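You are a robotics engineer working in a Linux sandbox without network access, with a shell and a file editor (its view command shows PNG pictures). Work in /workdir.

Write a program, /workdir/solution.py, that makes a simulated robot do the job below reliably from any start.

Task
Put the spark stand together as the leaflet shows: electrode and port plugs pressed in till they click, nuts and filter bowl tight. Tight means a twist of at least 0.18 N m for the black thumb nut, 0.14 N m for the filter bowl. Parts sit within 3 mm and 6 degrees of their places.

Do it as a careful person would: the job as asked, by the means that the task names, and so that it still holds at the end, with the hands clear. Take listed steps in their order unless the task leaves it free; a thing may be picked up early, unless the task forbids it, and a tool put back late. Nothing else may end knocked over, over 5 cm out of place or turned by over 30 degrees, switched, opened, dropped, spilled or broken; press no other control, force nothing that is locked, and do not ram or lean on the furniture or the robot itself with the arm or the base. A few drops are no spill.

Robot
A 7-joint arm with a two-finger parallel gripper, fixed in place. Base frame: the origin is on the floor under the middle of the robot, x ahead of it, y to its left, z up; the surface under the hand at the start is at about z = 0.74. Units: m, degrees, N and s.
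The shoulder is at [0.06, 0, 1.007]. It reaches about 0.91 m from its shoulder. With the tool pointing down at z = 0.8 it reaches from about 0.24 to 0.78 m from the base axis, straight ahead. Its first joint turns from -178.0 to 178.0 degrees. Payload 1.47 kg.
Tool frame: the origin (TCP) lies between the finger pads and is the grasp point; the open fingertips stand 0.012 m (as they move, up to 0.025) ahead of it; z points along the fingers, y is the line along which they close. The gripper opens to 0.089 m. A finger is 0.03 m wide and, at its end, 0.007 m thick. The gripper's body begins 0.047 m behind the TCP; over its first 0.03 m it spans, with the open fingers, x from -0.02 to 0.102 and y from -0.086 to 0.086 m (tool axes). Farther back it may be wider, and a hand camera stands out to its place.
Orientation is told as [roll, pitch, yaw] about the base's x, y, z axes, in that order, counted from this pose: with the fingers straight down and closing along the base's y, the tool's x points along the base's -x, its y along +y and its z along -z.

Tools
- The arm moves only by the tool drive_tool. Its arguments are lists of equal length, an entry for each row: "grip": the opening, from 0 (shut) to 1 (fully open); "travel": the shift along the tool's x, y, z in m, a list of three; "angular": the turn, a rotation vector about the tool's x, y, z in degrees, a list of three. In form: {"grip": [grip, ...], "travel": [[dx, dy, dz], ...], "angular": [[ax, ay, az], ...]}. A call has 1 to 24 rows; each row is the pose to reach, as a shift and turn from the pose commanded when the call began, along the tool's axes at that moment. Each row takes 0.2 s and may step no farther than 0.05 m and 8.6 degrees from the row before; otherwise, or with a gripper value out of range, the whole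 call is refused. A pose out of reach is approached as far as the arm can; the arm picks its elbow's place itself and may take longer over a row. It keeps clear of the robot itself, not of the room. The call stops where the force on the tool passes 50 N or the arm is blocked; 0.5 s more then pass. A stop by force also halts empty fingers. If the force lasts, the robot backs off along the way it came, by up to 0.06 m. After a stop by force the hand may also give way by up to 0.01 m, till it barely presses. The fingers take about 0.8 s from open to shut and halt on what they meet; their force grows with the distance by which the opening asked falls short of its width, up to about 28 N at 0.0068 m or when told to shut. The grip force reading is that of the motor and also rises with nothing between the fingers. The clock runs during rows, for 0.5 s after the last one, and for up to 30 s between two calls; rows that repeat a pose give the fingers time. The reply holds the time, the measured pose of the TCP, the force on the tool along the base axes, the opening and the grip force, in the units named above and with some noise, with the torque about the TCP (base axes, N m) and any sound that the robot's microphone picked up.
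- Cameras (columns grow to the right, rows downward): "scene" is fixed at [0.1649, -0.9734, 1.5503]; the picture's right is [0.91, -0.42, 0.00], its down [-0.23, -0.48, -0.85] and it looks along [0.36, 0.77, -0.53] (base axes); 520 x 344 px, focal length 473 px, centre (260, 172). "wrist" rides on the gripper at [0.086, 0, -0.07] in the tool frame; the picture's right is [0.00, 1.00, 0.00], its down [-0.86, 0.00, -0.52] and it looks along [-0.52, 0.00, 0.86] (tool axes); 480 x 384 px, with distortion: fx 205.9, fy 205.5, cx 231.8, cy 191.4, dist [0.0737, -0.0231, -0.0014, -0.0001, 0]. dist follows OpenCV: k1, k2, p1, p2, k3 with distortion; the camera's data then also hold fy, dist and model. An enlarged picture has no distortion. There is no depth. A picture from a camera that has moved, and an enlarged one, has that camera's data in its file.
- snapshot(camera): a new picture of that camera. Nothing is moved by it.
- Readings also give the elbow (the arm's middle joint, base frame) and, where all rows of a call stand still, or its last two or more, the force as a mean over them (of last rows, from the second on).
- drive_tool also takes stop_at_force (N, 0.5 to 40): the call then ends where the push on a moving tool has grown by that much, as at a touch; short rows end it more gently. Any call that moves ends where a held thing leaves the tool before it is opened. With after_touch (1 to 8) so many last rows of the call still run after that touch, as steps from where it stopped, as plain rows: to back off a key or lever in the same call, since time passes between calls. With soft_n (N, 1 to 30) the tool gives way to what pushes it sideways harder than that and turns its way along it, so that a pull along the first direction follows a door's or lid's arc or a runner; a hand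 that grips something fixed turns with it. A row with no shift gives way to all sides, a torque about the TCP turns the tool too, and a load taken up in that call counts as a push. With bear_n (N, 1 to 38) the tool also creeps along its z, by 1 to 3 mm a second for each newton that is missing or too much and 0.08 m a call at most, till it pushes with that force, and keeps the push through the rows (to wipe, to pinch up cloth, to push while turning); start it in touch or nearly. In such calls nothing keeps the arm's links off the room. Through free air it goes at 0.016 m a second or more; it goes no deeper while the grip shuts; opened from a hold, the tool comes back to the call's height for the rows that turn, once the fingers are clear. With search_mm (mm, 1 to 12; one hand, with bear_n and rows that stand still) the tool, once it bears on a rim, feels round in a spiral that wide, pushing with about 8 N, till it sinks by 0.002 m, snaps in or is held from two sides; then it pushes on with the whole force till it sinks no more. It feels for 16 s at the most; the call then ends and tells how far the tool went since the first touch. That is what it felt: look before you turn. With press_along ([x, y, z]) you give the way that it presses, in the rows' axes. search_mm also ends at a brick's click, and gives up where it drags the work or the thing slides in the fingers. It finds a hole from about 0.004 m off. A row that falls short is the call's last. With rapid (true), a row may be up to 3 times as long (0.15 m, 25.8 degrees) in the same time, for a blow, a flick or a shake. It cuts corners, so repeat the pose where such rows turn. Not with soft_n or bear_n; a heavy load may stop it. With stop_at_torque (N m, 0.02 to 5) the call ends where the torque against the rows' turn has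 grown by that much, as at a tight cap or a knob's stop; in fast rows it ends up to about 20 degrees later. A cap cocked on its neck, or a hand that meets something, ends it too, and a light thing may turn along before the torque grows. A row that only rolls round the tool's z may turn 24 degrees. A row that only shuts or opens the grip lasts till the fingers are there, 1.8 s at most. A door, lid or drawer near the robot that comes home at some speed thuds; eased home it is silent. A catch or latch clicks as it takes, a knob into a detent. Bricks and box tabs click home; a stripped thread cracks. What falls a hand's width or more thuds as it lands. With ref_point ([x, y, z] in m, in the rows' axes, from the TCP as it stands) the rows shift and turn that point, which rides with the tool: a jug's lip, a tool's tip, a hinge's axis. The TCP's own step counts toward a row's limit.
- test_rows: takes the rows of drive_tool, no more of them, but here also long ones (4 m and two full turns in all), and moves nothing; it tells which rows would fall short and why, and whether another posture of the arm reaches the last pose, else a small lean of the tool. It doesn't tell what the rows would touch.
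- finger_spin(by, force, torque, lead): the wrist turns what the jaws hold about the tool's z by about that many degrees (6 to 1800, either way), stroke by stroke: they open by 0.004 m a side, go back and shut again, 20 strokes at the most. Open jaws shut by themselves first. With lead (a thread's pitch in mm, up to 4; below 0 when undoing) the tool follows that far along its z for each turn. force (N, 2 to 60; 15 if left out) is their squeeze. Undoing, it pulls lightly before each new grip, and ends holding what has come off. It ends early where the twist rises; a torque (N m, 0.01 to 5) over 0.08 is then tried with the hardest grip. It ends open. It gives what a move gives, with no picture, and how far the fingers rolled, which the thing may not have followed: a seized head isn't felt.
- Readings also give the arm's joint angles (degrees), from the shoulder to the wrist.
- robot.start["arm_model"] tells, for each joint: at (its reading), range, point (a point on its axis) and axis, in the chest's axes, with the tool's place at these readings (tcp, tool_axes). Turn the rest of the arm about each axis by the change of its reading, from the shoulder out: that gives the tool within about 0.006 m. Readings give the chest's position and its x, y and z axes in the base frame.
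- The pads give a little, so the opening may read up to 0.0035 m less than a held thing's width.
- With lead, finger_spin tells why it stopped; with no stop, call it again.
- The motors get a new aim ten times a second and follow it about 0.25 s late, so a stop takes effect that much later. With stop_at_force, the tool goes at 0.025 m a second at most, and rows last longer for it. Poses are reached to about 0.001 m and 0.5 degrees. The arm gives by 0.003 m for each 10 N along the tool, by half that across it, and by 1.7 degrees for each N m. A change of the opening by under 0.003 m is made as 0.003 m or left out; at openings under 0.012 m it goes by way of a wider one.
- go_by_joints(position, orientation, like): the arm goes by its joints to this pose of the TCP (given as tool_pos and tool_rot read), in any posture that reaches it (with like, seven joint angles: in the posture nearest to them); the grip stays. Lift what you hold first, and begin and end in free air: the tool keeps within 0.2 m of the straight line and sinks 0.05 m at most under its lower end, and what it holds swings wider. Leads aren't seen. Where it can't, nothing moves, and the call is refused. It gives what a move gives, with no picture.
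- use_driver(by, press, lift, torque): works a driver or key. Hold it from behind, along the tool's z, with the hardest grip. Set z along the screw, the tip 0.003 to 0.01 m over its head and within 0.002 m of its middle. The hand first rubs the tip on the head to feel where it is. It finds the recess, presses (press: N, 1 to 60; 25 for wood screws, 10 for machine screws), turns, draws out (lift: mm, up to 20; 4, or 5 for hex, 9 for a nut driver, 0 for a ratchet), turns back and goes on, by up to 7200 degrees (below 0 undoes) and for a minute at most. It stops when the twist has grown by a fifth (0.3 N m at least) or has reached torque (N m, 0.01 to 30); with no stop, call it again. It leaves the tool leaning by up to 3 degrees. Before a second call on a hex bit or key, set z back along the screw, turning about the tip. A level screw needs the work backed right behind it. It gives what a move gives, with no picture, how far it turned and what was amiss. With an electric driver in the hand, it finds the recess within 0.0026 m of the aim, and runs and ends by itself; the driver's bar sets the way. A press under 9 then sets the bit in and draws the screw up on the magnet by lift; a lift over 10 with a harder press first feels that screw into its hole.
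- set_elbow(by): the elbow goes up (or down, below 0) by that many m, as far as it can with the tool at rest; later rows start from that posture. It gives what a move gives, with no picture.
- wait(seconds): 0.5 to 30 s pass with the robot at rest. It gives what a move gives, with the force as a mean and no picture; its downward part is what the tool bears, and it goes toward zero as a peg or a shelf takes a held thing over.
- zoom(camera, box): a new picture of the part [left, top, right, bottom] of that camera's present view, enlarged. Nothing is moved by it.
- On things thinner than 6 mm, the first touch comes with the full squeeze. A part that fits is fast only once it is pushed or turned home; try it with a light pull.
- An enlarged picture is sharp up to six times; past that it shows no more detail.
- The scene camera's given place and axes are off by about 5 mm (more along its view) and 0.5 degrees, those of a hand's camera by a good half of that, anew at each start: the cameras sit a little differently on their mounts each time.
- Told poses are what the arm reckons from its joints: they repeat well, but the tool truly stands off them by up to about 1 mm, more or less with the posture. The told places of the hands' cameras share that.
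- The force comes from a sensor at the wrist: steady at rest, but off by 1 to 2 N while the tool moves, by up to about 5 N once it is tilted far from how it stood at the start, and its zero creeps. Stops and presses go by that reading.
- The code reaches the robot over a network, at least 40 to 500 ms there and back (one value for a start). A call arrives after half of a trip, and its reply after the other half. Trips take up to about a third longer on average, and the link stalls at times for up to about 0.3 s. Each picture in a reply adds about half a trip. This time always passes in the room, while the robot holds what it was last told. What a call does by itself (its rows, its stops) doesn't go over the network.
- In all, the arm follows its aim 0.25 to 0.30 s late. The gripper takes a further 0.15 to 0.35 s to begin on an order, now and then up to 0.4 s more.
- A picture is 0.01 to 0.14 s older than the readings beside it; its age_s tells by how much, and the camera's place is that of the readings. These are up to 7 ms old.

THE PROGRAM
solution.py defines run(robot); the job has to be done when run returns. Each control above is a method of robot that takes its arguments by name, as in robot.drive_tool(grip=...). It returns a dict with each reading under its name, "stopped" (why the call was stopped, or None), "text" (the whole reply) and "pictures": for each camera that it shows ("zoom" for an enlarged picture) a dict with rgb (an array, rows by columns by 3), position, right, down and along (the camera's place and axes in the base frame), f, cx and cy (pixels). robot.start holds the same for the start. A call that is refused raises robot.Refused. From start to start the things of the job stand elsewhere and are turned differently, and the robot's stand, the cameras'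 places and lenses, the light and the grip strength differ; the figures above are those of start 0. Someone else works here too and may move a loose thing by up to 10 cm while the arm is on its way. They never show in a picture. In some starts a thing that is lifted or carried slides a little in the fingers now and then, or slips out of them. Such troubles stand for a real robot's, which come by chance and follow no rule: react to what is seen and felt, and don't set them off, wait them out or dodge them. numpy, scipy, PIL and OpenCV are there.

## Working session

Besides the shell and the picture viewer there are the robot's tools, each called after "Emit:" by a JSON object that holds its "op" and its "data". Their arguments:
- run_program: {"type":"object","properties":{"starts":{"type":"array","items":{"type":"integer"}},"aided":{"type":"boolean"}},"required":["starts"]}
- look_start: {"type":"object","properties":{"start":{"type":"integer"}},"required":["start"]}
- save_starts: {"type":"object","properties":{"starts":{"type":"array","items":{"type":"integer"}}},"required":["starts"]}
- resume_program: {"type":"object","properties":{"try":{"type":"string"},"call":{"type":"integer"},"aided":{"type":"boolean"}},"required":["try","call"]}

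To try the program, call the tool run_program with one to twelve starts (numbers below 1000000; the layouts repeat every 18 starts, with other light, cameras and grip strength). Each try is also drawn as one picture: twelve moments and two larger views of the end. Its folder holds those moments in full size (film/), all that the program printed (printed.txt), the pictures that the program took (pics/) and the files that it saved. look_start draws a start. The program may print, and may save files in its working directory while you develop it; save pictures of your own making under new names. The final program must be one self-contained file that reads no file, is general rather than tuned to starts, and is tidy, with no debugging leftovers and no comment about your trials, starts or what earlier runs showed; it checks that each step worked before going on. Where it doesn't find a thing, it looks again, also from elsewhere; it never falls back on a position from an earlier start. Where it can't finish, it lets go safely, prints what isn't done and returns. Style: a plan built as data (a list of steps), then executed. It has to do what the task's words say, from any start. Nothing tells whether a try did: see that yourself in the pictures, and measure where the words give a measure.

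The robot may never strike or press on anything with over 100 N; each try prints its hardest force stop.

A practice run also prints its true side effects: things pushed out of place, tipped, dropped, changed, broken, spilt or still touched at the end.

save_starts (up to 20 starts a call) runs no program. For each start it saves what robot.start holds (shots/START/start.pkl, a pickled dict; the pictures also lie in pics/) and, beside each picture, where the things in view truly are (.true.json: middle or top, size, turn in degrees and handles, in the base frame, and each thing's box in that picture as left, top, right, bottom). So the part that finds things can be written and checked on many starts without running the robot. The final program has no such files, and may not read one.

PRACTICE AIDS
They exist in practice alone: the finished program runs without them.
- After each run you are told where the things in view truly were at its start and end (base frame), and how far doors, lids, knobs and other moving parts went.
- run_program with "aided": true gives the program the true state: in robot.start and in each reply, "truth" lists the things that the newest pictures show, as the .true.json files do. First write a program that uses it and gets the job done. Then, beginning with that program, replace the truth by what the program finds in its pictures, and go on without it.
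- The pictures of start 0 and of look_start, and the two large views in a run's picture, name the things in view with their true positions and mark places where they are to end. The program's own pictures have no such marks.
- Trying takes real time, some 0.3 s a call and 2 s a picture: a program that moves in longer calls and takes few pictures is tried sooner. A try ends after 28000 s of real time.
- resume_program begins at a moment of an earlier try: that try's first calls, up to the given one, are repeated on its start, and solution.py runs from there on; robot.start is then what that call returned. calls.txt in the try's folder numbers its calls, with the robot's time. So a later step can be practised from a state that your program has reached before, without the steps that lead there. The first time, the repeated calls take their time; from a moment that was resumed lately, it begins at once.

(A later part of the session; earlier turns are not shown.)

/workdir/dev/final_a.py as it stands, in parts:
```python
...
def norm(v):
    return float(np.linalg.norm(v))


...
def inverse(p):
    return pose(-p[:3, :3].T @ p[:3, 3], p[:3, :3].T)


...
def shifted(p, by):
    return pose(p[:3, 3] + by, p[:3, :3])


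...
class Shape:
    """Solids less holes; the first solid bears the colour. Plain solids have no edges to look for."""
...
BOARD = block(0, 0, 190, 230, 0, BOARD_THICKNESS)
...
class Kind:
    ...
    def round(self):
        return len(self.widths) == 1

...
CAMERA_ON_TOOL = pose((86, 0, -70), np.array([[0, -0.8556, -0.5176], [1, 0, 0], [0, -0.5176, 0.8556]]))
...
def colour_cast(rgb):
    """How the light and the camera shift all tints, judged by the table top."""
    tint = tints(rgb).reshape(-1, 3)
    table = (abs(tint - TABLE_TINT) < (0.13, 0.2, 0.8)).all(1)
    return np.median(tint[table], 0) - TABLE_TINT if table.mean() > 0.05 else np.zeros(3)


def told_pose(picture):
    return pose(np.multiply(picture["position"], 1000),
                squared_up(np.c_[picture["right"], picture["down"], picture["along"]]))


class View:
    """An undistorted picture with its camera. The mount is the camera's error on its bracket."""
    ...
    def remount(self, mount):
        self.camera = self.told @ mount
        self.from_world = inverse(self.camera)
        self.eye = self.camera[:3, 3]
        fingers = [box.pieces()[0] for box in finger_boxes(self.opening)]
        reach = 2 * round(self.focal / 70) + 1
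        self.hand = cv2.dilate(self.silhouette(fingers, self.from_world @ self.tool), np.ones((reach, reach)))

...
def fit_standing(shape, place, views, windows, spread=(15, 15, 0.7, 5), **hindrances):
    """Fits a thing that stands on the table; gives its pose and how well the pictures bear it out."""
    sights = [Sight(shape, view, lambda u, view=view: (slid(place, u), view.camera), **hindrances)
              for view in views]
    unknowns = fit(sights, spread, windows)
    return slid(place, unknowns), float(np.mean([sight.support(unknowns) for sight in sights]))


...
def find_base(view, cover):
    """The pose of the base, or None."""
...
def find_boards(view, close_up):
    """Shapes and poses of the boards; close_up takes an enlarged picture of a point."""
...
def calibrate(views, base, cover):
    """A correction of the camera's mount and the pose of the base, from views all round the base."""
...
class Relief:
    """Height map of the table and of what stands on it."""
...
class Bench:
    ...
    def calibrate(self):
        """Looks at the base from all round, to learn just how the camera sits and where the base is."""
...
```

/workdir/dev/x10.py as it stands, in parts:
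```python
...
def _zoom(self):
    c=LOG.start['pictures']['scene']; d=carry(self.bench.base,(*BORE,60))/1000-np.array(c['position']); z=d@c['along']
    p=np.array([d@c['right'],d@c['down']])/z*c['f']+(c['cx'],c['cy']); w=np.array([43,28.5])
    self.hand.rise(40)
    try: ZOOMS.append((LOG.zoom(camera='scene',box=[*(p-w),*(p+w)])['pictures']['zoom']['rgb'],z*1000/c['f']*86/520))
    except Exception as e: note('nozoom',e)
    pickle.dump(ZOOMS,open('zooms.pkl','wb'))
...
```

```bash
cd /workdir; cat > dev/t26.py <<'EOF'
import json,glob,sys,time,numpy as np
from PIL import Image
src=''.join(open(f).read() for f in sorted(glob.glob('src/*.py')))
def note(*a): pass
exec(src)
def load(f):
    d=json.load(open(f)); d['rgb']=np.array(Image.open(f[:-5]+'.png').convert('RGB')); return d
def truth(n):
    out={}
    for f in glob.glob(f'shots/{n%18}/pics/*.true.json'):
        d=json.load(open(f)); d=d['things'] if isinstance(d,dict) else d
        for t in d:
            if 'board' in t['name']: out[t['name']]=np.array(t['centre'][:2])*1000
    return list(out.values())
E=[]
for run in sorted(sum((glob.glob('runs/%s_start*'%r) for r in sys.argv[1:]),[])):
    pics=[load(f) for f in sorted(glob.glob(f'{run}/pics/*_zoom.json'))[:14]]
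    cast=colour_cast(pics[0]['rgb'])
    V=[View(p,told_pose(p)@inverse(CAMERA_ON_TOOL),88.9,np.eye(4),cast) for p in pics]
    i=max(k for k in range(3) if pics[k]['f']<250)
    base=find_base(V[i],Relief([],740)); ups=iter(V[i+1:]); boards=find_boards(V[i],lambda *a:next(ups))
    m,base,s=calibrate(V[i+3:i+8],base,Relief([],740)); T=truth(int(run.split('start')[1]))
    for v in V: v.remount(m)
    err=lambda p:min([norm(p[:2,3]-t) for t in T]+[99])
    for k,(sh,p) in enumerate(boards):
        if err(p)>30: continue
        row=[err(p)]
        for views,w in (([V[i]],(4,3,2)),([V[i],V[i+1+k]],(4,3,2)),(V[i+8+2*k:i+10+2*k],(4,3,2,1.4,1))):
            row.append(err(fit_standing(Shape([BOARD]),p,views,w)[0]))
            starts=[shifted(p,(x,y,0)) for x in (-5,0,5) for y in (-5,0,5)]
            row.append(err(max((fit_standing(Shape([BOARD]),s,views,w[1:]) for s in starts),key=lambda f:f[1])[0]))
        E.append(row)
E=np.array(E); print(len(E)); print('mean',E.mean(0).round(1)); print('max',E.max(0).round(1)); print(np.sort(E,0)[-4:].round(1))
EOF
timeout 560 python3 dev/t26.py 045
```

```text
9
mean [3.1 2.5 2.4 2.4 2.1 1.8 1.3]
max [7.3 7.8 3.8 7.4 4.  5.1 2.1]
[[2.9 2.2 2.5 1.9 1.9 1.6 1.4]
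 [3.3 2.6 2.7 2.4 2.4 2.  1.6]
 [4.8 3.7 3.8 3.6 3.6 2.2 2.1]
 [7.3 7.8 3.8 7.4 4.  5.1 2.1]]
```

```bash
cd /workdir; ls; cmp solution.py dev/final_a.py && echo same; wc -l solution.py src/*.py; ls dev | head -100
```

```text
__pycache__
b.sh
dev
pics
runs
shots
show.py
solution.py
src
start0
same
  2207 solution.py
    13 src/00_head.py
   188 src/10_geom.py
   116 src/20_things.py
   235 src/30_views.py
   314 src/40_finding.py
   327 src/50_arm.py
   239 src/60_bench.py
   118 src/70_grasps.py
   187 src/80_work.py
    72 src/85_threads.py
   419 src/90_plan.py
  4435 total
base.py
baseD.pkl
baseD2.pkl
br.sh
bump.py
cal.pkl
collect.py
colours.pkl
colours.py
final.py
final_a.py
hold.py
kp.py
ld.py
lg.sh
log.py
mbase.py
mbase2.py
measure.py
mont.py
mparts.py
nutlab.py
reg.py
reg2.py
s69.pkl
sec.sh
src_017
src_032
src_040
src_045
st.sh
stat.py
sub.py
t1.py
t10.py
t2.py
t20.py
t21.py
t22.py
t23.py
t24.py
t25.py
t26.py
t3.py
t4.py
t5.py
t6.py
t7.py
t8.py
t9.py
tri.py
x1.py
x10.py
x11.py
x12.py
x2.py
x3.py
x4.py
x5.py
x6.py
x7.py
x8.py
x9.py
z.png
```

```bash
cd /workdir; cat src/00_head.py src/10_geom.py src/20_things.py
```

```text
"""Puts the spark stand together as its leaflet shows."""

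import contextlib
import functools
import itertools
import math
from dataclasses import dataclass, replace

import cv2
import numpy as np
from scipy.ndimage import maximum_filter1d
from scipy.spatial.transform import Rotation

# ---------------------------------------------------------------------------
# Geometry. All lengths are mm, all angles degrees; poses are 4 x 4 matrices.
# ---------------------------------------------------------------------------

X, Y, Z = np.eye(3)
TOOL_DOWN = np.diag([-1.0, 1.0, -1.0])


def unit(v):
    v = np.asarray(v, float)
    return v / np.maximum(np.linalg.norm(v, axis=-1, keepdims=True), 1e-12)


def norm(v):
    return float(np.linalg.norm(v))


def turn(vector):
    """Rotation matrix of a rotation vector."""
    return cv2.Rodrigues(np.radians(np.asarray(vector, float)))[0]


def turn_of(matrix):
    """Rotation vector of a rotation matrix."""
    return Rotation.from_matrix(matrix[:3, :3]).as_rotvec(degrees=True)


def pose(at=(0, 0, 0), axes=None):
    result = np.eye(4)
    result[:3, 3] = at
    if axes is not None:
        result[:3, :3] = axes
    return result


def inverse(p):
    return pose(-p[:3, :3].T @ p[:3, 3], p[:3, :3].T)


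def carry(p, points):
    return np.asarray(points, float) @ p[:3, :3].T + p[:3, 3]


def shifted(p, by):
    return pose(p[:3, 3] + by, p[:3, :3])


def nudged(p, step):
    """The pose shifted by step[:3] and turned about its own origin by step[3:6]."""
    return pose(p[:3, 3] + step[:3], turn(step[3:6]) @ p[:3, :3])


def heading(degrees):
    return np.array([math.cos(math.radians(degrees)), math.sin(math.radians(degrees)), 0.0])


def bearing(v):
    return math.degrees(math.atan2(v[1], v[0]))


def wrapped(degrees, period=360.0):
    return (degrees + period / 2) % period - period / 2


def angle_between(a, b):
    return math.degrees(math.acos(np.clip(unit(a) @ unit(b), -1, 1)))


def swing(a, b):
    """The smallest rotation that takes direction a to direction b."""
    axis = np.cross(a, b)
    if norm(axis) < 1e-9:
        axis = np.cross(a, X if abs(unit(a)[0]) < 0.9 else Y)
    return turn(unit(axis) * angle_between(a, b))


def hand_axes(yaw, lean=0.0):
    """Tool axes: fingers down, the camera behind them as seen along yaw; lean lifts the camera."""
    return turn(Z * yaw) @ turn(Y * lean) @ TOOL_DOWN


class Lathe:
    """A turned solid, given by its outline of (radius, height) from bottom to top."""

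    def __init__(self, outline, at=(0, 0, 0)):
        self.radii, self.heights = np.array(outline, float).T
        self.at = np.array(at, float)

    def holds(self, points, margin):
        p = points - self.at
        height = p[..., 2]
        radius = np.interp(height, self.heights, self.radii) - margin
        return ((p[..., 0] ** 2 + p[..., 1] ** 2 < radius ** 2)
                & (height > self.heights[0] + margin) & (height < self.heights[-1] - margin))

    def edges(self, eye, spacing):
        """Points and tangents along the rims and along the outline as seen from the eye."""
        eye = eye - self.at
        rings = list(zip(self.radii, self.heights))
        points, tangents = [], []
        for r, h in rings:
            a = np.linspace(0, 2 * np.pi, max(8, int(6.28 * r / spacing)), endpoint=False)
            points.append(np.c_[r * np.cos(a), r * np.sin(a), np.full(len(a), h)])
            tangents.append(np.c_[-np.sin(a), np.cos(a), np.zeros(len(a))])
        for (r0, h0), (r1, h1) in zip(rings, rings[1:]):
            if h1 - h0 < 2.0:
                continue
            cosine = (r0 + (r1 - r0) * (eye[2] - h0) / (h1 - h0)) / max(norm(eye[:2]), 1e-6)
            if abs(cosine) < 0.95:
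                for side in (-1, 1):
                    out = heading(bearing(eye) + side * math.degrees(math.acos(cosine)))
                    line = segment(r0 * out + h0 * Z, r1 * out + h1 * Z, spacing)
                    points.append(line[0])
                    tangents.append(line[1])
        return np.vstack(points) + self.at, np.vstack(tangents)

    def pieces(self):
        """Point sets whose convex hulls together make up the solid."""
        around = np.array([heading(a) for a in range(0, 360, 15)])
        rings = [self.at + r * around + h * Z for r, h in zip(self.radii, self.heights)]
        return [np.vstack(rings[i:i + 2]) for i in np.flatnonzero(np.diff(self.heights) > 0)]


class Box:
    """A block between two opposite corners; a flat one is a printed label."""

    def __init__(self, low, high):
        self.low, self.high = np.array(low, float), np.array(high, float)

    def holds(self, points, margin):
        return ((points > self.low + margin) & (points < self.high - margin)).all(-1)

    def pieces(self):
        return [np.array(list(itertools.product(*zip(self.low, self.high))))]

    def edges(self, eye, spacing):
        corners = self.pieces()[0]
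        flat = self.low[2] == self.high[2]
        lines = [segment(corners[i], corners[i + step], spacing)
                 for i in range(8) for step in (1, 2, 4)
                 if not i & step and not (flat and (step == 1 or i & 1))]
        return np.vstack([line[0] for line in lines]), np.vstack([line[1] for line in lines])

    def skin(self, spacing):
        ticks = [np.linspace(a, b, int((b - a) / spacing) + 2) for a, b in zip(self.low, self.high)]
        grid = np.stack(np.meshgrid(*ticks), -1).reshape(-1, 3)
        return grid[~self.holds(grid, 1e-6)]


def block(x, y, length, width, bottom, top):
    return Box((x - length / 2, y - width / 2, bottom), (x + length / 2, y + width / 2, top))


def rod(radius, bottom, top, x=0.0, y=0.0):
    return Lathe([(radius, bottom), (radius, top)], (x, y, 0))


def segment(start, end, spacing):
    count = max(1, int(norm(end - start) / spacing))
    share = (np.arange(count)[:, None] + 0.5) / count
    return start + share * (end - start), np.tile(unit(end - start), (count, 1))


class Shape:
    """Solids less holes; the first solid bears the colour. Plain solids have no edges to look for."""

    def __init__(self, solids, holes=(), plain=()):
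        self.solids, self.holes, self.plain = list(solids), list(holes), list(plain)
        self.pieces = [piece for s in self.solids + self.plain for piece in s.pieces()]
        self.painted = self.solids[0].pieces()
        self.points = np.vstack(self.pieces)
        self.middle = (self.points.min(0) + self.points.max(0)) / 2
        self.reach = float(np.linalg.norm(self.points - self.middle, axis=1).max())

    def holds(self, points, margin=0.0):
        inside = np.any([s.holds(points, margin) for s in self.solids + self.plain], 0)
        for hole in self.holes:
            inside &= ~hole.holds(points, -abs(margin))
        return inside

    def edges(self, eye, spacing):
        """The edge points that the eye sees, with their tangents."""
        found = [s.edges(eye, spacing) for s in self.solids + self.holes]
        points, tangents = np.vstack([f[0] for f in found]), np.vstack([f[1] for f in found])
        steps = np.r_[0.0, 0.5, 1.0, 1.5, np.arange(2.0, min(2 * self.reach, 120.0), 2.0)]
        rays = points[:, None] + unit(eye - points)[:, None] * steps[:, None]
        seen = ~self.holds(rays, 0.12).any(1)
        return points[seen], tangents[seen]
# ---------------------------------------------------------------------------
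# What the things look like. Each has its origin under its middle, z up.
# ---------------------------------------------------------------------------

TABLE_HEIGHT = 740.0
BORE, STUDS, SLOT, FILTER_HEAD = (-52, 12), ((-92, 12), (-12, 12)), (30, 22), (88, 24)
PORT_IN, PORT_OUT = (32, -40), (92, -40)

BASE = Shape(
    [block(*BORE, 107.6, 57.6, 16, 40), block(*SLOT, 17.7, 41.5, 16, 36.1),
     Lathe([(23.7, 16), (23.7, 23.9), (15.2, 23.9), (15.2, 31.3), (4.45, 31.3), (4.45, 41.7), (3.5, 43.2)],
           (*FILTER_HEAD, 0)),
     *[Lathe([(4.35, 40), (4.35, 68.4), (2.9, 68.4), (2.9, 94.4), (2.3, 95.3)], (*at, 0)) for at in STUDS],
     *[rod(9, 16, 28.2, *at) for at in (PORT_IN, PORT_OUT)],
     *[block(at[0], -58, 40.1, 9.15, 16.4, 16.4) for at in (PORT_IN, PORT_OUT)],
     block(-52, -43, 100.3, 12.4, 16.4, 16.4)],
    holes=[rod(15.2, 22.3, 40, *BORE), block(*SLOT, 8.6, 32.5, 16, 36.1),
           *[Lathe([(4.1, 16), (4.1, 27.3), (5.0, 28.2)], (*at, 0)) for at in (PORT_IN, PORT_OUT)]],
    plain=[block(0, 0, 250, 140, 0, 16)])

BOARD_THICKNESS = 10.0
BOARD = block(0, 0, 190, 230, 0, BOARD_THICKNESS)
CHAMBER_BOARD = Shape([BOARD, Lathe([(16, 10), (16, 14), (11, 14), (11, 28)], (50, -75, 0))],
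                      holes=[rod(6.3, 14, 28, 50, -75)],
                      plain=[rod(18, 10, 20, 45, -5), block(0, 72, 80, 30, 10, 20)])
ARGON_BOARD = Shape([BOARD, rod(12, 10, 22, 12, -75), rod(12, 10, 22, 67, -75)],
                    holes=[rod(4.7, 10, 22, 12, -75), rod(4.7, 10, 22, 67, -75)],
                    plain=[block(43, 0, 6, 24, 10, 20), block(57, 0, 6, 24, 10, 20)])

SHEET_WIDTH, SHEET_SLOPE = 420.0, 63.0
LEAFLET = Shape([Box((-210, y, 0), (210, y + 9, (y + 9) * math.tan(math.radians(SHEET_SLOPE))))
                 for y in range(0, 135, 9)] + [Box((-210, 135, 0), (210, 195, 10))])


@dataclass(frozen=True, eq=False)
class Kind:
    """A kind of loose part."""

    name: str
    shape: Shape
    colour: str
    widths: tuple           # across its x and y where it is gripped; one value if it is round
    waist: tuple            # the heights between which it can be gripped
    tip: float              # where the fingertips best end when it is taken from above
    either_end: bool = False

    @property
    def round(self):
        return len(self.widths) == 1

    @property
    def height(self):
        return float(self.shape.points[:, 2].max())


def bore(radius, height, flare, depth):
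    return Lathe([(radius + flare, 0), (radius, depth), (radius, height - depth), (radius + flare, height)])


PLUG_SHAPE = Shape([Lathe([(3, 0), (4, 1), (4, 10), (9, 10), (9, 27), (8, 28)])])
INSULATOR = Kind("ceramic insulator",
                 Shape([Lathe([(13.9, 0), (15, 1.6), (15, 32.4), (13.9, 34)])], [bore(6.2, 34, 1.0, 1.8)]),
                 "white", (30,), (2, 32), 20, either_end=True)
ELECTRODE = Kind("brass electrode",
                 Shape([rod(5.9, 0, 45), Lathe([(3, 45), (3, 47.6), (0.75, 51)])]),
                 "brass", (12,), (2, 45), 35)
SEAL = Kind("sealing ring", Shape([rod(25, 0, 5)], [bore(15.5, 5, 0.85, 0.9)]),
            "black", (50,), (0, 5), -1.8, either_end=True)
CHAMBER_RING = Kind("copper chamber ring", Shape([rod(20.9, 0, 24)], [bore(15.4, 24, 1.0, 1.0)]),
                    "copper", (42,), (0, 24), 6, either_end=True)
PLATE = Kind("sample table plate",
             Shape([block(0, 0, 105.8, 51.8, 0, 8)], [rod(6.7, 0, 8), rod(3.4, 0, 8, -40), rod(3.4, 0, 8, 40)]),
             "white", (106, 52), (0, 8), -7, either_end=True)
NUT = Kind("black thumb nut",
           Shape([Lathe([(8.5, 0), (8.5, 5), (13.6, 5.5), (13.6, 14.2), (13, 15)])], [rod(3.3, 0, 15)]),
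           "black", (27.5,), (5, 15), 3)
SLIDE = Kind("window slide", Shape([block(0, 0, 7.9, 31.9, 0, 42)]), "yellow", (8, 32), (0, 42), 24)
CARTRIDGE = Kind("filter cartridge", Shape([rod(11.9, 0, 36)], [rod(4.7, 0, 36)]),
                 "white", (23.5,), (0, 36), 14, either_end=True)
BOWL = Kind("filter bowl", Shape([Lathe([(21, 0), (21, 49), (17, 53)])], [rod(17, 0, 48)]),
            "green", (42,), (0, 49), 27)
BLUE_PLUG = Kind("blue port plug", PLUG_SHAPE, "blue", (18,), (10, 28), 12)
RED_PLUG = Kind("red port plug", PLUG_SHAPE, "red", (18,), (10, 28), 12)

TALLEST_PART = 65.0
SLIDE_WINDOW = 13.0

FULL_OPENING = 88.9
PAD_WIDTH, PAD_LENGTH = 30.0, 37.0
CAMERA_ON_TOOL = pose((86, 0, -70), np.array([[0, -0.8556, -0.5176], [1, 0, 0], [0, -0.5176, 0.8556]]))


def fingertip(opening):
    """How far the fingertips stand ahead of the TCP: their links swing forward as they close."""
    return math.sqrt(55.0 ** 2 - (opening / 2 - 9) ** 2) - 30.0


def finger_boxes(opening):
    tip, inner = fingertip(opening), opening / 2
    spans = [(16, 7, tip - 40, tip), (12, 13, tip - 45, tip - 12), (13, 22, tip - 50, tip - 31),
             (13, 33, tip - 65, tip - 45), (13, 42, tip - 80, tip - 54)]
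    return [Box((-half, min(side * inner, side * (inner + thick)), back),
                (half, max(side * inner, side * (inner + thick)), front))
            for half, thick, back, front in spans for side in (-1, 1)]


HAND_BODY = [Box((-24, -52, -85), (24, 52, -47)), Box((-40, -55, -150), (40, 55, -85)),
             Box((-60, -22, -140), (-36, 22, -82))]
CAMERA_BODY = [Box((70, -15, -100), (103, 15, -61)), Box((30, -6, -135), (85, 6, -90))]


@functools.lru_cache(maxsize=None)
def hand_skin(opening):
    """Points spread over the hand at a (whole) opening."""
    return np.vstack([box.skin(4.0 if i < 4 else 7.0) for i, box in enumerate(finger_boxes(opening))]
                     + [box.skin(9.0) for box in HAND_BODY + CAMERA_BODY])
```

```bash
cd /workdir; cat src/30_views.py src/40_finding.py
```

```text
# ---------------------------------------------------------------------------
# Pictures, and fitting known shapes to them.
# ---------------------------------------------------------------------------

ANY = (-9, -8, 8, 9)
TABLE_TINT = (-0.19, -0.01, 5.0)
COLOURS = {     # redness, blueness and lightness (logarithms), each as: none, full, full, none
    "table": ((-0.36, -0.27, -0.14, -0.08), (-0.14, -0.07, 0.07, 0.14), (3.9, 4.3, 5.3, 5.5)),
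    "wood": ((0.02, 0.07, 0.17, 0.25), (-0.22, -0.15, -0.03, 0.02), ANY),
    "olive": ((-0.13, -0.07, 0.04, 0.09), (-0.42, -0.32, -0.14, -0.09), ANY),
    "copper": ((0.24, 0.42, 0.8, 0.95), (-0.8, -0.62, -0.2, -0.08), ANY),
    "brass": ((0.03, 0.12, 0.32, 0.42), (-1.2, -1.0, -0.5, -0.3), ANY),
    "yellow": ((-0.3, -0.15, 0.3, 0.45), (-9, -8, -0.95, -0.55), ANY),
    "green": ((-9, -8, -0.55, -0.3), (-9, -8, -0.18, -0.04), ANY),
    "blue": ((-9, -8, -0.3, -0.1), (0.12, 0.28, 8, 9), ANY),
    "red": ((0.22, 0.5, 8, 9), (-0.25, -0.1, 8, 9), ANY),
    "white": ((-0.12, -0.05, 0.05, 0.1), (-0.22, -0.13, 0.08, 0.16), (4.55, 5.05, 8, 9)),
    "black": ((-0.14, -0.06, 0.18, 0.28), (-0.2, -0.12, 0.18, 0.28), (-9, -8, 4.2, 4.7)),
}


def tints(rgb):
    """Redness, blueness and lightness of each pixel."""
    level = np.log(cv2.GaussianBlur(rgb.astype(np.float32), (0, 0), 1.0) + 12)
    return np.dstack([level[..., 0] - level[..., 1], level[..., 2] - level[..., 1], level.max(2)])


def colour_cast(rgb):
    """How the light and the camera shift all tints, judged by the table top."""
    tint = tints(rgb).reshape(-1, 3)
    table = (abs(tint - TABLE_TINT) < (0.13, 0.2, 0.8)).all(1)
    return np.median(tint[table], 0) - TABLE_TINT if table.mean() > 0.05 else np.zeros(3)


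def told_pose(picture):
    return pose(np.multiply(picture["position"], 1000),
                squared_up(np.c_[picture["right"], picture["down"], picture["along"]]))


class View:
    """An undistorted picture with its camera. The mount is the camera's error on its bracket."""

    def __init__(self, picture, tool, opening, mount, cast):
        self.rgb = picture["rgb"]
        self.focal = picture["f"]
        self.centre = np.array([picture["cx"], picture["cy"]]) - 0.5
        self.size = np.array(self.rgb.shape[1::-1])
        self.told = told_pose(picture)
        self.tool, self.opening = tool, opening
        self.tint, self.likenesses = tints(self.rgb) - np.float32(cast), {}
        self.smooth = cv2.GaussianBlur(16 * np.sqrt(self.rgb.astype(np.float32) + 8), (0, 0), 0.9)
        self.remount(mount)

    def remount(self, mount):
        self.camera = self.told @ mount
        self.from_world = inverse(self.camera)
        self.eye = self.camera[:3, 3]
        fingers = [box.pieces()[0] for box in finger_boxes(self.opening)]
        reach = 2 * round(self.focal / 70) + 1
        self.hand = cv2.dilate(self.silhouette(fingers, self.from_world @ self.tool), np.ones((reach, reach)))

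    def likeness(self, colour):
        """How much each pixel is of the colour, from 0 to 1."""
        if colour not in self.likenesses:
            shares = [np.interp(self.tint[..., i], ramp, (0, 1, 1, 0)) for i, ramp in enumerate(COLOURS[colour])]
            self.likenesses[colour] = np.min(shares, 0).astype(np.float32)
        return self.likenesses[colour]

    def crisp(self):
        """How much each pixel is on a sharp edge, as those of shadows are not."""
        slopes = [cv2.Sobel(self.smooth, -1, *order) / 8 for order in ((1, 0), (0, 1))]
        steepness = np.sqrt((slopes[0] ** 2 + slopes[1] ** 2).sum(2))
        return ((steepness - cv2.GaussianBlur(steepness, (0, 0), 3) - 0.7) / 3).clip(0, 1)

    def overhead(self, colours, grid):
        """How much the spots of a grid in the room are of these colours, and which of them are seen."""
        pixels = self.project(grid).astype(np.float32)
        seen = self.shows(pixels) & (look_up(self.hand, pixels) == 0)
        image = np.max([self.likeness(colour) for colour in colours], 0)
        return cv2.remap(image, pixels, None, cv2.INTER_LINEAR) * seen, seen

    def pixels(self, points):
        """Pixels of points that are given in the camera's own frame."""
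        return points[..., :2] / np.maximum(points[..., 2:], 1.0) * self.focal + self.centre

    def project(self, points):
        return self.pixels(carry(self.from_world, points))

    def ground(self, pixels, height):
        """Where the rays through the pixels meet a level plane."""
        pixels = np.asarray(pixels, float)
        rays = np.concatenate([(pixels - self.centre) / self.focal, np.ones((*pixels.shape[:-1], 1))], -1)
        rays = rays @ self.camera[:3, :3].T
        return self.eye + rays * (height - self.eye[2]) / np.minimum(rays[..., 2:], -1e-3)

    def shows(self, pixels, border=3):
        return ((pixels >= border) & (pixels < self.size - 1 - border)).all(-1)

    def silhouette(self, pieces, seen_from, into=None):
        """Mask of convex pieces whose pose in the camera's frame is given."""
        mask = np.zeros(self.rgb.shape[:2], np.uint8) if into is None else into
        for piece in pieces:
            points = carry(seen_from, piece)
            if points[:, 2].min() > 5:
                hull = cv2.convexHull(np.rint(self.pixels(points).clip(-8000, 8000) * 4).astype(np.int32))
                cv2.fillConvexPoly(mask, hull, 1, shift=2)
        return mask

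    def profiles(self, image, pixels, normals, offsets):
        """The image along each normal, averaged a little along the edge."""
        along = normals[:, ::-1] * (-1, 1)
        total = 0
        for aside in (-2, 0, 2):
            spots = (pixels + aside * along)[:, None] + normals[:, None] * offsets[:, None]
            total = total + cv2.remap(image, spots.astype(np.float32), None, cv2.INTER_LINEAR,
                                      borderMode=cv2.BORDER_REPLICATE)
        return total / 3

    def find_edges(self, pixels, normals, window):
        """Offsets to the likeliest picture edge along each normal, and how sure each is."""
        offsets = np.arange(-window - 1, window + 1.01, 0.5)
        profile = self.profiles(self.smooth, pixels, normals, offsets)
        contrast = np.linalg.norm(profile[:, 2:] - profile[:, :-2], axis=-1)
        offset, strength = nearest_peak(contrast, offsets[1:-1], window, 12)
        return offset, ((strength - 1.5) / 5).clip(0, 1)

    def find_outline(self, colour, pixels, normals, window, depth):
        """Offsets along each outward normal to where the colour ends, and how sure each is."""
        depth = max(2, round(depth))
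        offsets = np.arange(-round(window) - depth, round(window) + depth + 1.0)
        running = np.cumsum(self.profiles(self.likeness(colour), pixels, normals, offsets), 1) / depth
        inside, outside = (running[:, depth:-depth] - running[:, :-2 * depth],
                           running[:, 2 * depth:] - running[:, depth:-depth])
        crisp = self.profiles(self.crisp, pixels, normals, offsets[depth:-depth] + 0.5)
        offset, strength = nearest_peak((inside - 0.7 * outside) * (crisp + 0.1), offsets[depth:-depth] + 0.5,
                                        window, 0.5)
        return offset, ((strength - 0.05) / 0.3).clip(0, 1)


def nearest_peak(curves, offsets, window, enough):
    """Place and height of each curve's best peak, with a liking for the middle."""
    inner = curves[:, 1:-1]
    peaks = (inner >= curves[:, :-2]) & (inner > curves[:, 2:])
    merit = np.where(peaks, np.minimum(inner, enough) * np.exp(-1.4 * (offsets[1:-1] / window) ** 2), 0)
    rows, best = np.arange(len(curves)), merit.argmax(1) + 1
    before, peak, after = (curves[rows, best + k] for k in (-1, 0, 1))
    between_samples = (0.5 * (before - after) / np.minimum(before - 2 * peak + after, -1e-6)).clip(-1, 1)
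    return offsets[best] + between_samples * (offsets[1] - offsets[0]), np.where(merit.max(1) > 0, peak, 0)


@dataclass
class Sight:
    """One shape in one view. From a vector of unknowns, locate gives its pose and the camera's."""

    shape: Shape
    view: View
    locate: object
    cover: object = None        # relief of what may stand in front of it
    blocked: object = None      # mask of pixels that show something nearer

    def seen_from(self, unknowns):
        place, camera = self.locate(unknowns)
        return inverse(camera) @ place

    def samples(self, unknowns):
        """Its visible edge points, their pixels, their normals in the picture, and pixels per mm."""
        place, camera = self.locate(unknowns)
        seen_from, eye = inverse(camera) @ place, carry(inverse(place), camera[:3, 3])
        scale = self.view.focal / max(carry(seen_from, self.shape.middle)[2], 20.0)
        points, tangents = self.shape.edges(eye, max(1.0, 4 / scale, self.shape.reach / 50))
        pixels = self.view.pixels(carry(seen_from, points))
        along = self.view.pixels(carry(seen_from, points + 0.1 * tangents)) - pixels
        keep = self.view.shows(pixels) & (np.linalg.norm(along, axis=1) > 0.025 * scale)
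        keep[keep] = look_up(self.view.hand, pixels[keep]) == 0
        if self.blocked is not None:
            keep[keep] = look_up(self.blocked, pixels[keep]) == 0
        if self.cover is not None:
            keep &= ~self.cover.hides(carry(place, points), camera[:3, 3])
        return points[keep], pixels[keep], unit(along[keep])[:, ::-1] * (-1, 1), scale

    def matches(self, unknowns, window, colour=None):
        """Edge points with the picture's edges (or the colour's outline) that go with them."""
        points, pixels, normals, scale = self.samples(unknowns)
        if colour and len(points):
            mask = self.view.silhouette(self.shape.painted, self.seen_from(unknowns))
            side = (look_up(mask, pixels - 2 * normals).astype(int) - look_up(mask, pixels + 2 * normals))
            points, pixels, normals = points[side != 0], pixels[side != 0], (normals * side[:, None])[side != 0]
        if not len(points):
            return None
        if colour:
            offsets, weights = self.view.find_outline(colour, pixels, normals, max(window * scale, 3), 2 * scale)
        else:
            offsets, weights = self.view.find_edges(pixels, normals, max(window * scale, 1.5))
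        return points, pixels, normals / scale, offsets / scale, weights

    def support(self, unknowns):
        """The share of its edges that the picture bears out."""
        _, pixels, normals, scale = self.samples(unknowns)
        if len(pixels) < 12:
            return 0.0
        offsets, weights = self.view.find_edges(pixels, normals, max(0.8 * scale, 2.0))
        return float(np.mean(weights * np.exp(-0.5 * (offsets / max(0.3 * scale, 0.7)) ** 2)))


def look_up(image, pixels):
    cells = np.rint(pixels.clip(-1e4, 1e4)).astype(int)
    return image[cells[..., 1].clip(0, image.shape[0] - 1), cells[..., 0].clip(0, image.shape[1] - 1)]


def fit(sights, spread, windows, colour=None, start=None):
    """The unknowns that lay the shapes best on the pictures; spread is how far each may be from 0."""
    prior = 1 / np.asarray(spread, float) ** 2
    unknowns = np.zeros(len(prior)) if start is None else np.array(start, float)
    for window in windows:
        slopes, gaps, weights = [], [], []
        for sight in sights:
            matched = sight.matches(unknowns, window, colour)
            if matched:
                points, pixels, normals, offsets, sureness = matched
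                moved = np.array([sight.view.pixels(carry(sight.seen_from(unknowns + 0.01 * step), points))
                                  for step in np.eye(len(prior))])
                slopes.append(((moved - pixels) * normals).sum(-1).T / 0.01)
                gaps.append(offsets)
                weights.append(sureness)
        if not slopes:
            break
        slope, gap, weight = np.vstack(slopes), np.concatenate(gaps), np.concatenate(weights)
        change = np.zeros(len(prior))
        for leeway in (1.0, 0.6, 0.4, 0.35, 0.35):
            trust = weight / (1 + ((slope @ change - gap) / (leeway * window)) ** 2) / (0.3 + window) ** 2
            change = np.linalg.solve(slope.T @ (slope * trust[:, None]) + np.diag(prior),
                                     slope.T @ (trust * gap) - prior * unknowns)
        unknowns = unknowns + change
    return unknowns

# ---------------------------------------------------------------------------
# Finding things in pictures.
# ---------------------------------------------------------------------------

def level_grid(centre, half, cell, height):
    ticks = np.arange(-half, half + cell / 2, cell)
    x, y = np.meshgrid(centre[0] + ticks, centre[1] + ticks)
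    return np.dstack([x, y, np.full(x.shape, height)])


def find_slabs(view, colours, size, height, count, yaw_step=4):
    """The likeliest places of a level rectangle of these colours, as (score, pose on the table)."""
    cell, rim = 4.0, 12.0
    grid = level_grid(view.eye, 620, cell, TABLE_HEIGHT + height)
    picture, _ = view.overhead(colours, grid)
    offsets = level_grid((0, 0), cell * math.ceil((norm(size) / 2 + rim) / cell), cell, 0)
    scores = []
    for yaw in range(0, 180, yaw_step):
        beyond = (abs(offsets @ turn(Z * yaw))[..., :2] - np.divide(size, 2)).max(-1)
        inside, around = (-beyond / cell + 0.5).clip(0, 1), (beyond > cell / 2) & (beyond < rim)
        kernel = (inside / inside.sum() - around / around.sum()).astype(np.float32)
        scores.append(cv2.filter2D(picture, -1, kernel, borderType=cv2.BORDER_CONSTANT))
    best, yaws, found = np.max(scores, 0), np.argmax(scores, 0) * yaw_step, []
    for _ in range(count):
        at = np.unravel_index(best.argmax(), best.shape)
        found.append((float(best[at]), pose(grid[at] - Z * height, turn(Z * yaws[at]))))
        best[np.linalg.norm(grid - grid[at], axis=-1) < min(size)] = 0
    return found


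def slid(place, unknowns):
    """A pose shifted by three unknowns and turned about the vertical by the fourth."""
    return nudged(place, np.r_[unknowns[:3], 0, 0, unknowns[3]])


def fit_standing(shape, place, views, windows, spread=(15, 15, 0.7, 5), **hindrances):
    """Fits a thing that stands on the table; gives its pose and how well the pictures bear it out."""
    sights = [Sight(shape, view, lambda u, view=view: (slid(place, u), view.camera), **hindrances)
              for view in views]
    unknowns = fit(sights, spread, windows)
    return slid(place, unknowns), float(np.mean([sight.support(unknowns) for sight in sights]))


def either_way(place):
    return place, place @ pose(axes=turn(Z * 180))


def find_base(view, cover):
    """The pose of the base, or None."""
    slabs = find_slabs(view, ("olive", "copper", "brass"), (250, 140), 16, 3)
    fits = [fit_standing(BASE, place, [view], (8, 5, 3, 2), cover=cover)
            for score, rough in slabs if score > 0.35 for place in either_way(rough)]
    note("slabs", [round(found[1], 2) for found in fits])
    base, support = max(fits, key=lambda found: found[1], default=(None, 0))
    return base if support > 0.4 else None


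def find_boards(view, close_up):
    """Shapes and poses of the boards; close_up takes an enlarged picture of a point."""
    boards = []
    for score, rough in find_slabs(view, ("wood",), (190, 230), BOARD_THICKNESS, 2):
        if score > 0.3:
            views = [view, close_up(rough[:3, 3], 400)]
            starts = [shifted(rough, (x, y, 0)) for x in (-7, 0, 7) for y in (-7, 0, 7)]
            level, _ = max((fit_standing(Shape([BOARD]), start, views, (5, 3, 2)) for start in starts),
                           key=lambda found: found[1])
            choices = [(shape, place) for shape in (CHAMBER_BOARD, ARGON_BOARD) for place in either_way(level)]
            boards.append(max(choices, key=lambda choice: fit_standing(
                Shape(choice[0].solids[1:], choice[0].holes), choice[1], views[1:], (4, 3, 2), (3, 3, 0.5, 1))[1]))
    return boards


def find_leaflet(view):
    """The pose of the leaflet's lower edge, or None."""
    score, rough = find_slabs(view, ("white",), (SHEET_WIDTH, 8), 6, 1, yaw_step=2)[0]
    return max(either_way(rough), key=lambda place: place[:2, 1] @ place[:2, 3]) if score > 0.35 else None


def calibrate(views, base, cover):
    """A correction of the camera's mount and the pose of the base, from views all round the base."""
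    def mount(unknowns):
        return pose(unknowns[4:7], turn(unknowns[7:]))

    def support(unknowns):
        return min(sight.support(unknowns) for sight in sights)

    sights = [Sight(BASE, view, lambda u, view=view: (slid(base, u), view.camera @ mount(u)), cover)
              for view in views]
    spread, fine = (15, 15, 0.4, 5, 4, 4, 4, 0.5, 0.5, 0.5), (4, 3, 2, 1.4, 1, 0.7, 0.5)
    starts = (None, fit(sights, spread, (20, 15, 10, 6, 4), "copper"))
    best = max((fit(sights, spread, coarse + fine, start=start) for start in starts for coarse in ((), (6, 5, 4))),
               key=support)
    return mount(best), slid(base, best), support(best)


@dataclass(eq=False)
class Part:
    """A part where it was seen, and how well the pictures bear that out."""

    kind: Kind
    place: np.ndarray
    merit: float = 0.0

    @property
    def middle(self):
        return carry(self.place, self.kind.shape.middle)

    @property
    def tilt(self):
        return angle_between(self.place[:3, 2], Z)


@functools.lru_cache(maxsize=None)
def attitudes(kind):
    """The ways a part may rest, as rotations."""
    if not kind.round:
        tilts = (0 * Y, 25 * Y, -25 * Y, 30 * X, -30 * X) if kind is PLATE else (0 * Y, 90 * Y, 55 * Y, -55 * Y, 90 * X)
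        return [turn(Z * yaw) @ turn(tilt) for tilt in tilts for yaw in range(0, 180, 10)]
    rings = [(0, 360), (28, 45), (58, 24), (90, 20)]
    if not kind.either_end:
        rings += [(122, 24)] if kind is ELECTRODE else [(122, 24), (152, 45), (180, 360)]
    return [turn(Z * yaw) @ turn(Y * tilt) for tilt, step in rings for yaw in range(0, 360, step)]


def resting(kind, attitude, spot, height):
    """The pose of a part in this attitude, its middle over the spot and its foot at the height."""
    middle, foot = attitude @ kind.shape.middle, (kind.shape.points @ attitude[2]).min()
    return pose((spot[0] - middle[0], spot[1] - middle[1], height - foot), attitude)


class Patch:
    """A reduced cut-out of a view round a point, for trying a part's outline on it."""

    SIZE, SLACK = 96, 14

    def __init__(self, kind, view, point):
        self.kind, self.view = kind, view
        span = max(8, round(4.2 * kind.shape.reach * view.focal / max(carry(view.from_world, point)[2], 20.0)))
        self.corner, self.shrink = np.rint(view.project(point) - span / 2), self.SIZE / span
        shift = np.c_[np.eye(2), -self.corner]
        free = np.float32(1 - view.hand)
        reach = 2 * round(0.9 / self.shrink) + 1
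        self.free, self.colour, self.crisp = (
            cv2.resize(cv2.warpAffine(image * free, shift, (span, span)), (self.SIZE, self.SIZE),
                       interpolation=cv2.INTER_AREA)
            for image in (free, view.likeness(kind.colour), cv2.dilate(view.crisp, np.ones((reach, reach)))))

    def masks(self, place):
        """Masks of the part's body, of a band round it and of its outline."""
        def hull(points):
            pixels = (self.view.project(carry(place, points)) - self.corner + 0.5) * self.shrink - 0.5
            corners = cv2.convexHull(np.rint(pixels.clip(-4000, 4000) * 4).astype(np.int32))
            return cv2.fillConvexPoly(np.zeros((self.SIZE, self.SIZE), np.uint8), corners, 1, shift=2)

        body = np.max([hull(piece) for piece in self.kind.shape.painted], 0)
        band = cv2.dilate(body, np.ones((7, 7))) - body
        if self.kind in (SEAL, CHAMBER_RING):
            mouths = self.kind.shape.holes[0].pieces()
            body &= 1 - (hull(mouths[0][:24]) & hull(mouths[-1][24:]))
        return body, band, body - cv2.erode(body, cv2.getStructuringElement(cv2.MORPH_CROSS, (3, 3)))

    def blend(self, inside, around, outline):
        """Rates a pose from 0 to 1. Shadows are dark too, so black may go on beyond the outline."""
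        spill = 0.4 if self.kind.colour == "black" else 1.0
        return np.sqrt(np.maximum(inside - spill * around, 0) * (0.15 + 0.85 * np.maximum(outline, 0)))

    def match(self, place):
        """How well the part's colour fills its outline and stops there."""
        return float(self.blend(*[(image * mask).sum() / max((self.free * mask).sum(), 0.6 * mask.sum(), 1)
                                  for image, mask in zip((self.colour, self.colour, self.crisp), self.masks(place))]))

    def best_shift(self, place):
        """The part, shifted on the level to where it matches best."""
        scores = self.blend(*[
            cv2.matchTemplate(np.pad(image, self.SLACK), np.float32(mask / max(mask.sum(), 1)), cv2.TM_CCORR)
            for image, mask in zip((self.colour, self.colour, self.crisp), self.masks(place))])
        _, score, _, at = cv2.minMaxLoc(scores)
        middle = carry(place, self.kind.shape.middle)
        pixel = self.view.project(middle) + (np.array(at) - self.SLACK) / self.shrink
        return Part(self.kind, shifted(place, self.view.ground(pixel, middle[2]) - middle), score)


def blobs(kind, view, count):
    """Pixels where a patch of the part's colour and of about its size shows."""
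    scale = view.focal / norm(view.ground(view.size / 2, TABLE_HEIGHT + 20) - view.eye)
    radius = scale * min(kind.shape.reach, max(kind.widths) / 2 + 4)
    shrink = min(1.0, 6 / radius)
    image = cv2.resize(view.likeness(kind.colour) * (1 - view.hand), None, fx=shrink, fy=shrink,
                       interpolation=cv2.INTER_AREA)
    radius *= shrink
    contrast = cv2.GaussianBlur(image, (0, 0), 0.55 * radius) - 0.7 * cv2.GaussianBlur(image, (0, 0), 1.5 * radius)
    rows, columns = np.nonzero((contrast > 0.08) & (contrast >= cv2.dilate(contrast, np.ones((7, 7)))))
    order = np.argsort(-contrast[rows, columns])[:count]
    return (np.c_[columns, rows][order] + 0.5) / shrink - 0.5


def guesses(kind, views, pixel, floor):
    """Unlike poses that explain a patch of colour in the first view; the others tell how far off it is."""
    view = views[0]
    for level in np.arange(floor.table + 80, floor.table - 1, -4):
        spot = view.ground(pixel, level + min(kind.height, *kind.widths) / 2 + 3)
        height = floor.level_round(spot)
        if height > level - 2:
            break
    height = min(height, level + 2)
    patch, rated, chosen = Patch(kind, view, spot), [], []
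    for attitude in attitudes(kind):
        level = carry(resting(kind, attitude, spot, height), kind.shape.middle)[2]
        rated.append(patch.best_shift(resting(kind, attitude, view.ground(pixel, level), height)))
    for part in sorted(rated, key=lambda part: -part.merit * (1.1 if part.tilt < 1 else 1)):
        if part.merit > 0.3 and all(attitude_gap(kind, part.place, other.place) > 27 for other in chosen):
            chosen.append(part)
    chosen = [part for part in chosen[:6] if part.merit > 0.75 * chosen[0].merit]
    return [ranged(part, views) for part in chosen] if len(views) > 1 else chosen


def ranged(part, views):
    """The part, moved along the first view's ray to where the other views show it."""
    ray = views[0].eye - part.middle
    places = [shifted(part.place, ray / ray[2] * rise) for rise in np.arange(-22.5, 37, 2.5)]
    merits = np.zeros(len(places))
    for first in range(0, len(places), 8):
        middle = carry(places[min(first + 4, len(places) - 1)], part.kind.shape.middle)
        for patch in [Patch(part.kind, view, middle) for view in views[1:]]:
            merits[first:first + 8] += [patch.match(place) for place in places[first:first + 8]]
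    return Part(part.kind, places[merits.argmax()], part.merit) if merits.max() > 0.2 else part


def attitude_gap(kind, a, b):
    """The angle between two attitudes of a part, as far as they can be told apart."""
    gap = angle_between(a[:3, 2], b[:3, 2])
    if kind.either_end or not kind.round:
        gap = min(gap, 180 - gap)
    return gap if kind.round else max(gap, abs(wrapped(angle_between(a[:3, 0], b[:3, 0]), 180)))


def refined(part, views, cover=None, sway=20.0, rise=4.0, rough=(5, 4, 3, 2)):
    """The part fitted to the pictures: first to the outline of its colour, then to its edges."""
    kind = part.kind
    centred, back = part.place @ pose(kind.shape.middle), pose(-kind.shape.middle)
    sights = [Sight(kind.shape, view, lambda u, view=view: (nudged(centred, u) @ back, view.camera), cover)
              for view in views]
    spread = (6, 6, rise, sway, sway, 10)
    unknowns = fit(sights, spread, (12, 9, 7, *rough) if rough and kind is PLATE else rough, kind.colour)
    unknowns = fit(sights, spread, (1.6, 1.1, 0.8, 0.6), start=unknowns)
    result = Part(kind, nudged(centred, unknowns) @ back)
    result.merit = float(np.mean([
        math.sqrt(Patch(kind, sight.view, result.middle).match(result.place) * sight.support(unknowns))
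        for sight in sights]))
    return result


def best_fit(starts, views, cover=None):
    """The best of several guesses after fitting; one that stands flat is preferred."""
    fitted = [refined(part, views, cover) for part in starts]
    for part in list(fitted):
        if min(part.tilt, 180 - part.tilt) < 17:
            flat = swing(part.place[:3, 2], Z * np.sign(part.place[2, 2])) @ part.place[:3, :3]
            place = pose(part.middle - flat @ part.kind.shape.middle, flat)
            fitted.append(refined(Part(part.kind, place), views, cover, sway=0.001))
    return max(fitted, key=lambda part: part.merit * (1.07 if part.tilt < 0.1 else 1), default=None)


def find_near(expected, views, floor, cover):
    """The best fit of a part near where it is expected, in views that all show that spot."""
    kind, spot, starts = expected.kind, expected.middle, []
    for first, view in enumerate(views):
        for pixel in blobs(kind, view, 4):
            if norm(view.ground(pixel, spot[2]) - spot) < kind.shape.reach + 20:
                starts += guesses(kind, views[first:] + views[:first], pixel, floor)
    found = best_fit([expected] + sorted(starts, key=lambda part: -part.merit)[:14], views, cover)
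    if kind is NUT:
        return right_side_up(found, floor)
    return window_down(found, views) if kind is SLIDE else found


def right_side_up(nut, floor):
    """The fitted nut, turned over if need be. Both faces look much alike, but the knurl's height tells."""
    knurl = np.mean(NUT.waist) * Z
    height = carry(nut.place, knurl)[2] - floor.level_round(nut.middle)
    if (nut.tilt < 17 and height < 7.5) or (nut.tilt > 163 and 8 < height < 18):
        nut.place = nut.place @ pose(2 * knurl, turn(X * 180))
    return nut


def window_down(slide, views):
    """The fitted slide, turned end for end if its window shows at the wrong end."""
    doubts = []
    for view in views:
        eye = carry(inverse(slide.place), view.eye)
        if abs(unit(eye - SLIDE.shape.middle)[0]) > 0.35:
            ends = [(np.sign(eye[0]) * 4, 0, height) for height in (SLIDE_WINDOW, SLIDE.height - SLIDE_WINDOW)]
            lower, upper = look_up(view.likeness(SLIDE.colour), view.project(carry(slide.place, ends)))
            doubts.append(lower - upper)
    if doubts and np.mean(doubts) > 0.4:
        slide.place = slide.place @ pose(SLIDE.height * Z, turn(X * 180))
    return slide


def in_fingers(kind, held, view, cover):
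    """The pose in the tool's frame of a part that was held so, but may have slid."""
    centred, back = held @ pose(kind.shape.middle), pose(-kind.shape.middle)
    sight = Sight(kind.shape, view, lambda u: (view.tool @ nudged(centred, u) @ back, view.camera), cover)
    fine, free = (1.6, 1.1, 0.8, 0.5), (6, 0.2, 8, 0.3, 10, 0.3)
    firm = fit([sight], (0.6, 0.2, 0.3, 0.2, 0.2, 0.2), fine)
    down = unit(view.tool[2, :3] * (-1, 0, -1))
    starts = [np.r_[down * drop, 0, twist, 0] for drop in (0, 5, 10) for twist in (0, 12, -12)]
    starts += [fit([sight], free, (7, 5, 3, 2), kind.colour, start) for start in starts[::3]]
    loose = max((fit([sight], free, (4, 3, 2, *fine), start=start) for start in starts), key=sight.support)
    has_slid = norm(loose[:3]) > 2 or abs(loose[4]) > 3.5
    best = loose if has_slid and sight.support(loose) > 1.1 * sight.support(firm) + 0.05 else firm
    note("held", firm[:3].round(1), round(sight.support(firm), 2), loose[[0, 1, 2, 4]].round(1), round(sight.support(loose), 2), "SLID" * (best is loose))
    return nudged(centred, best) @ back
```

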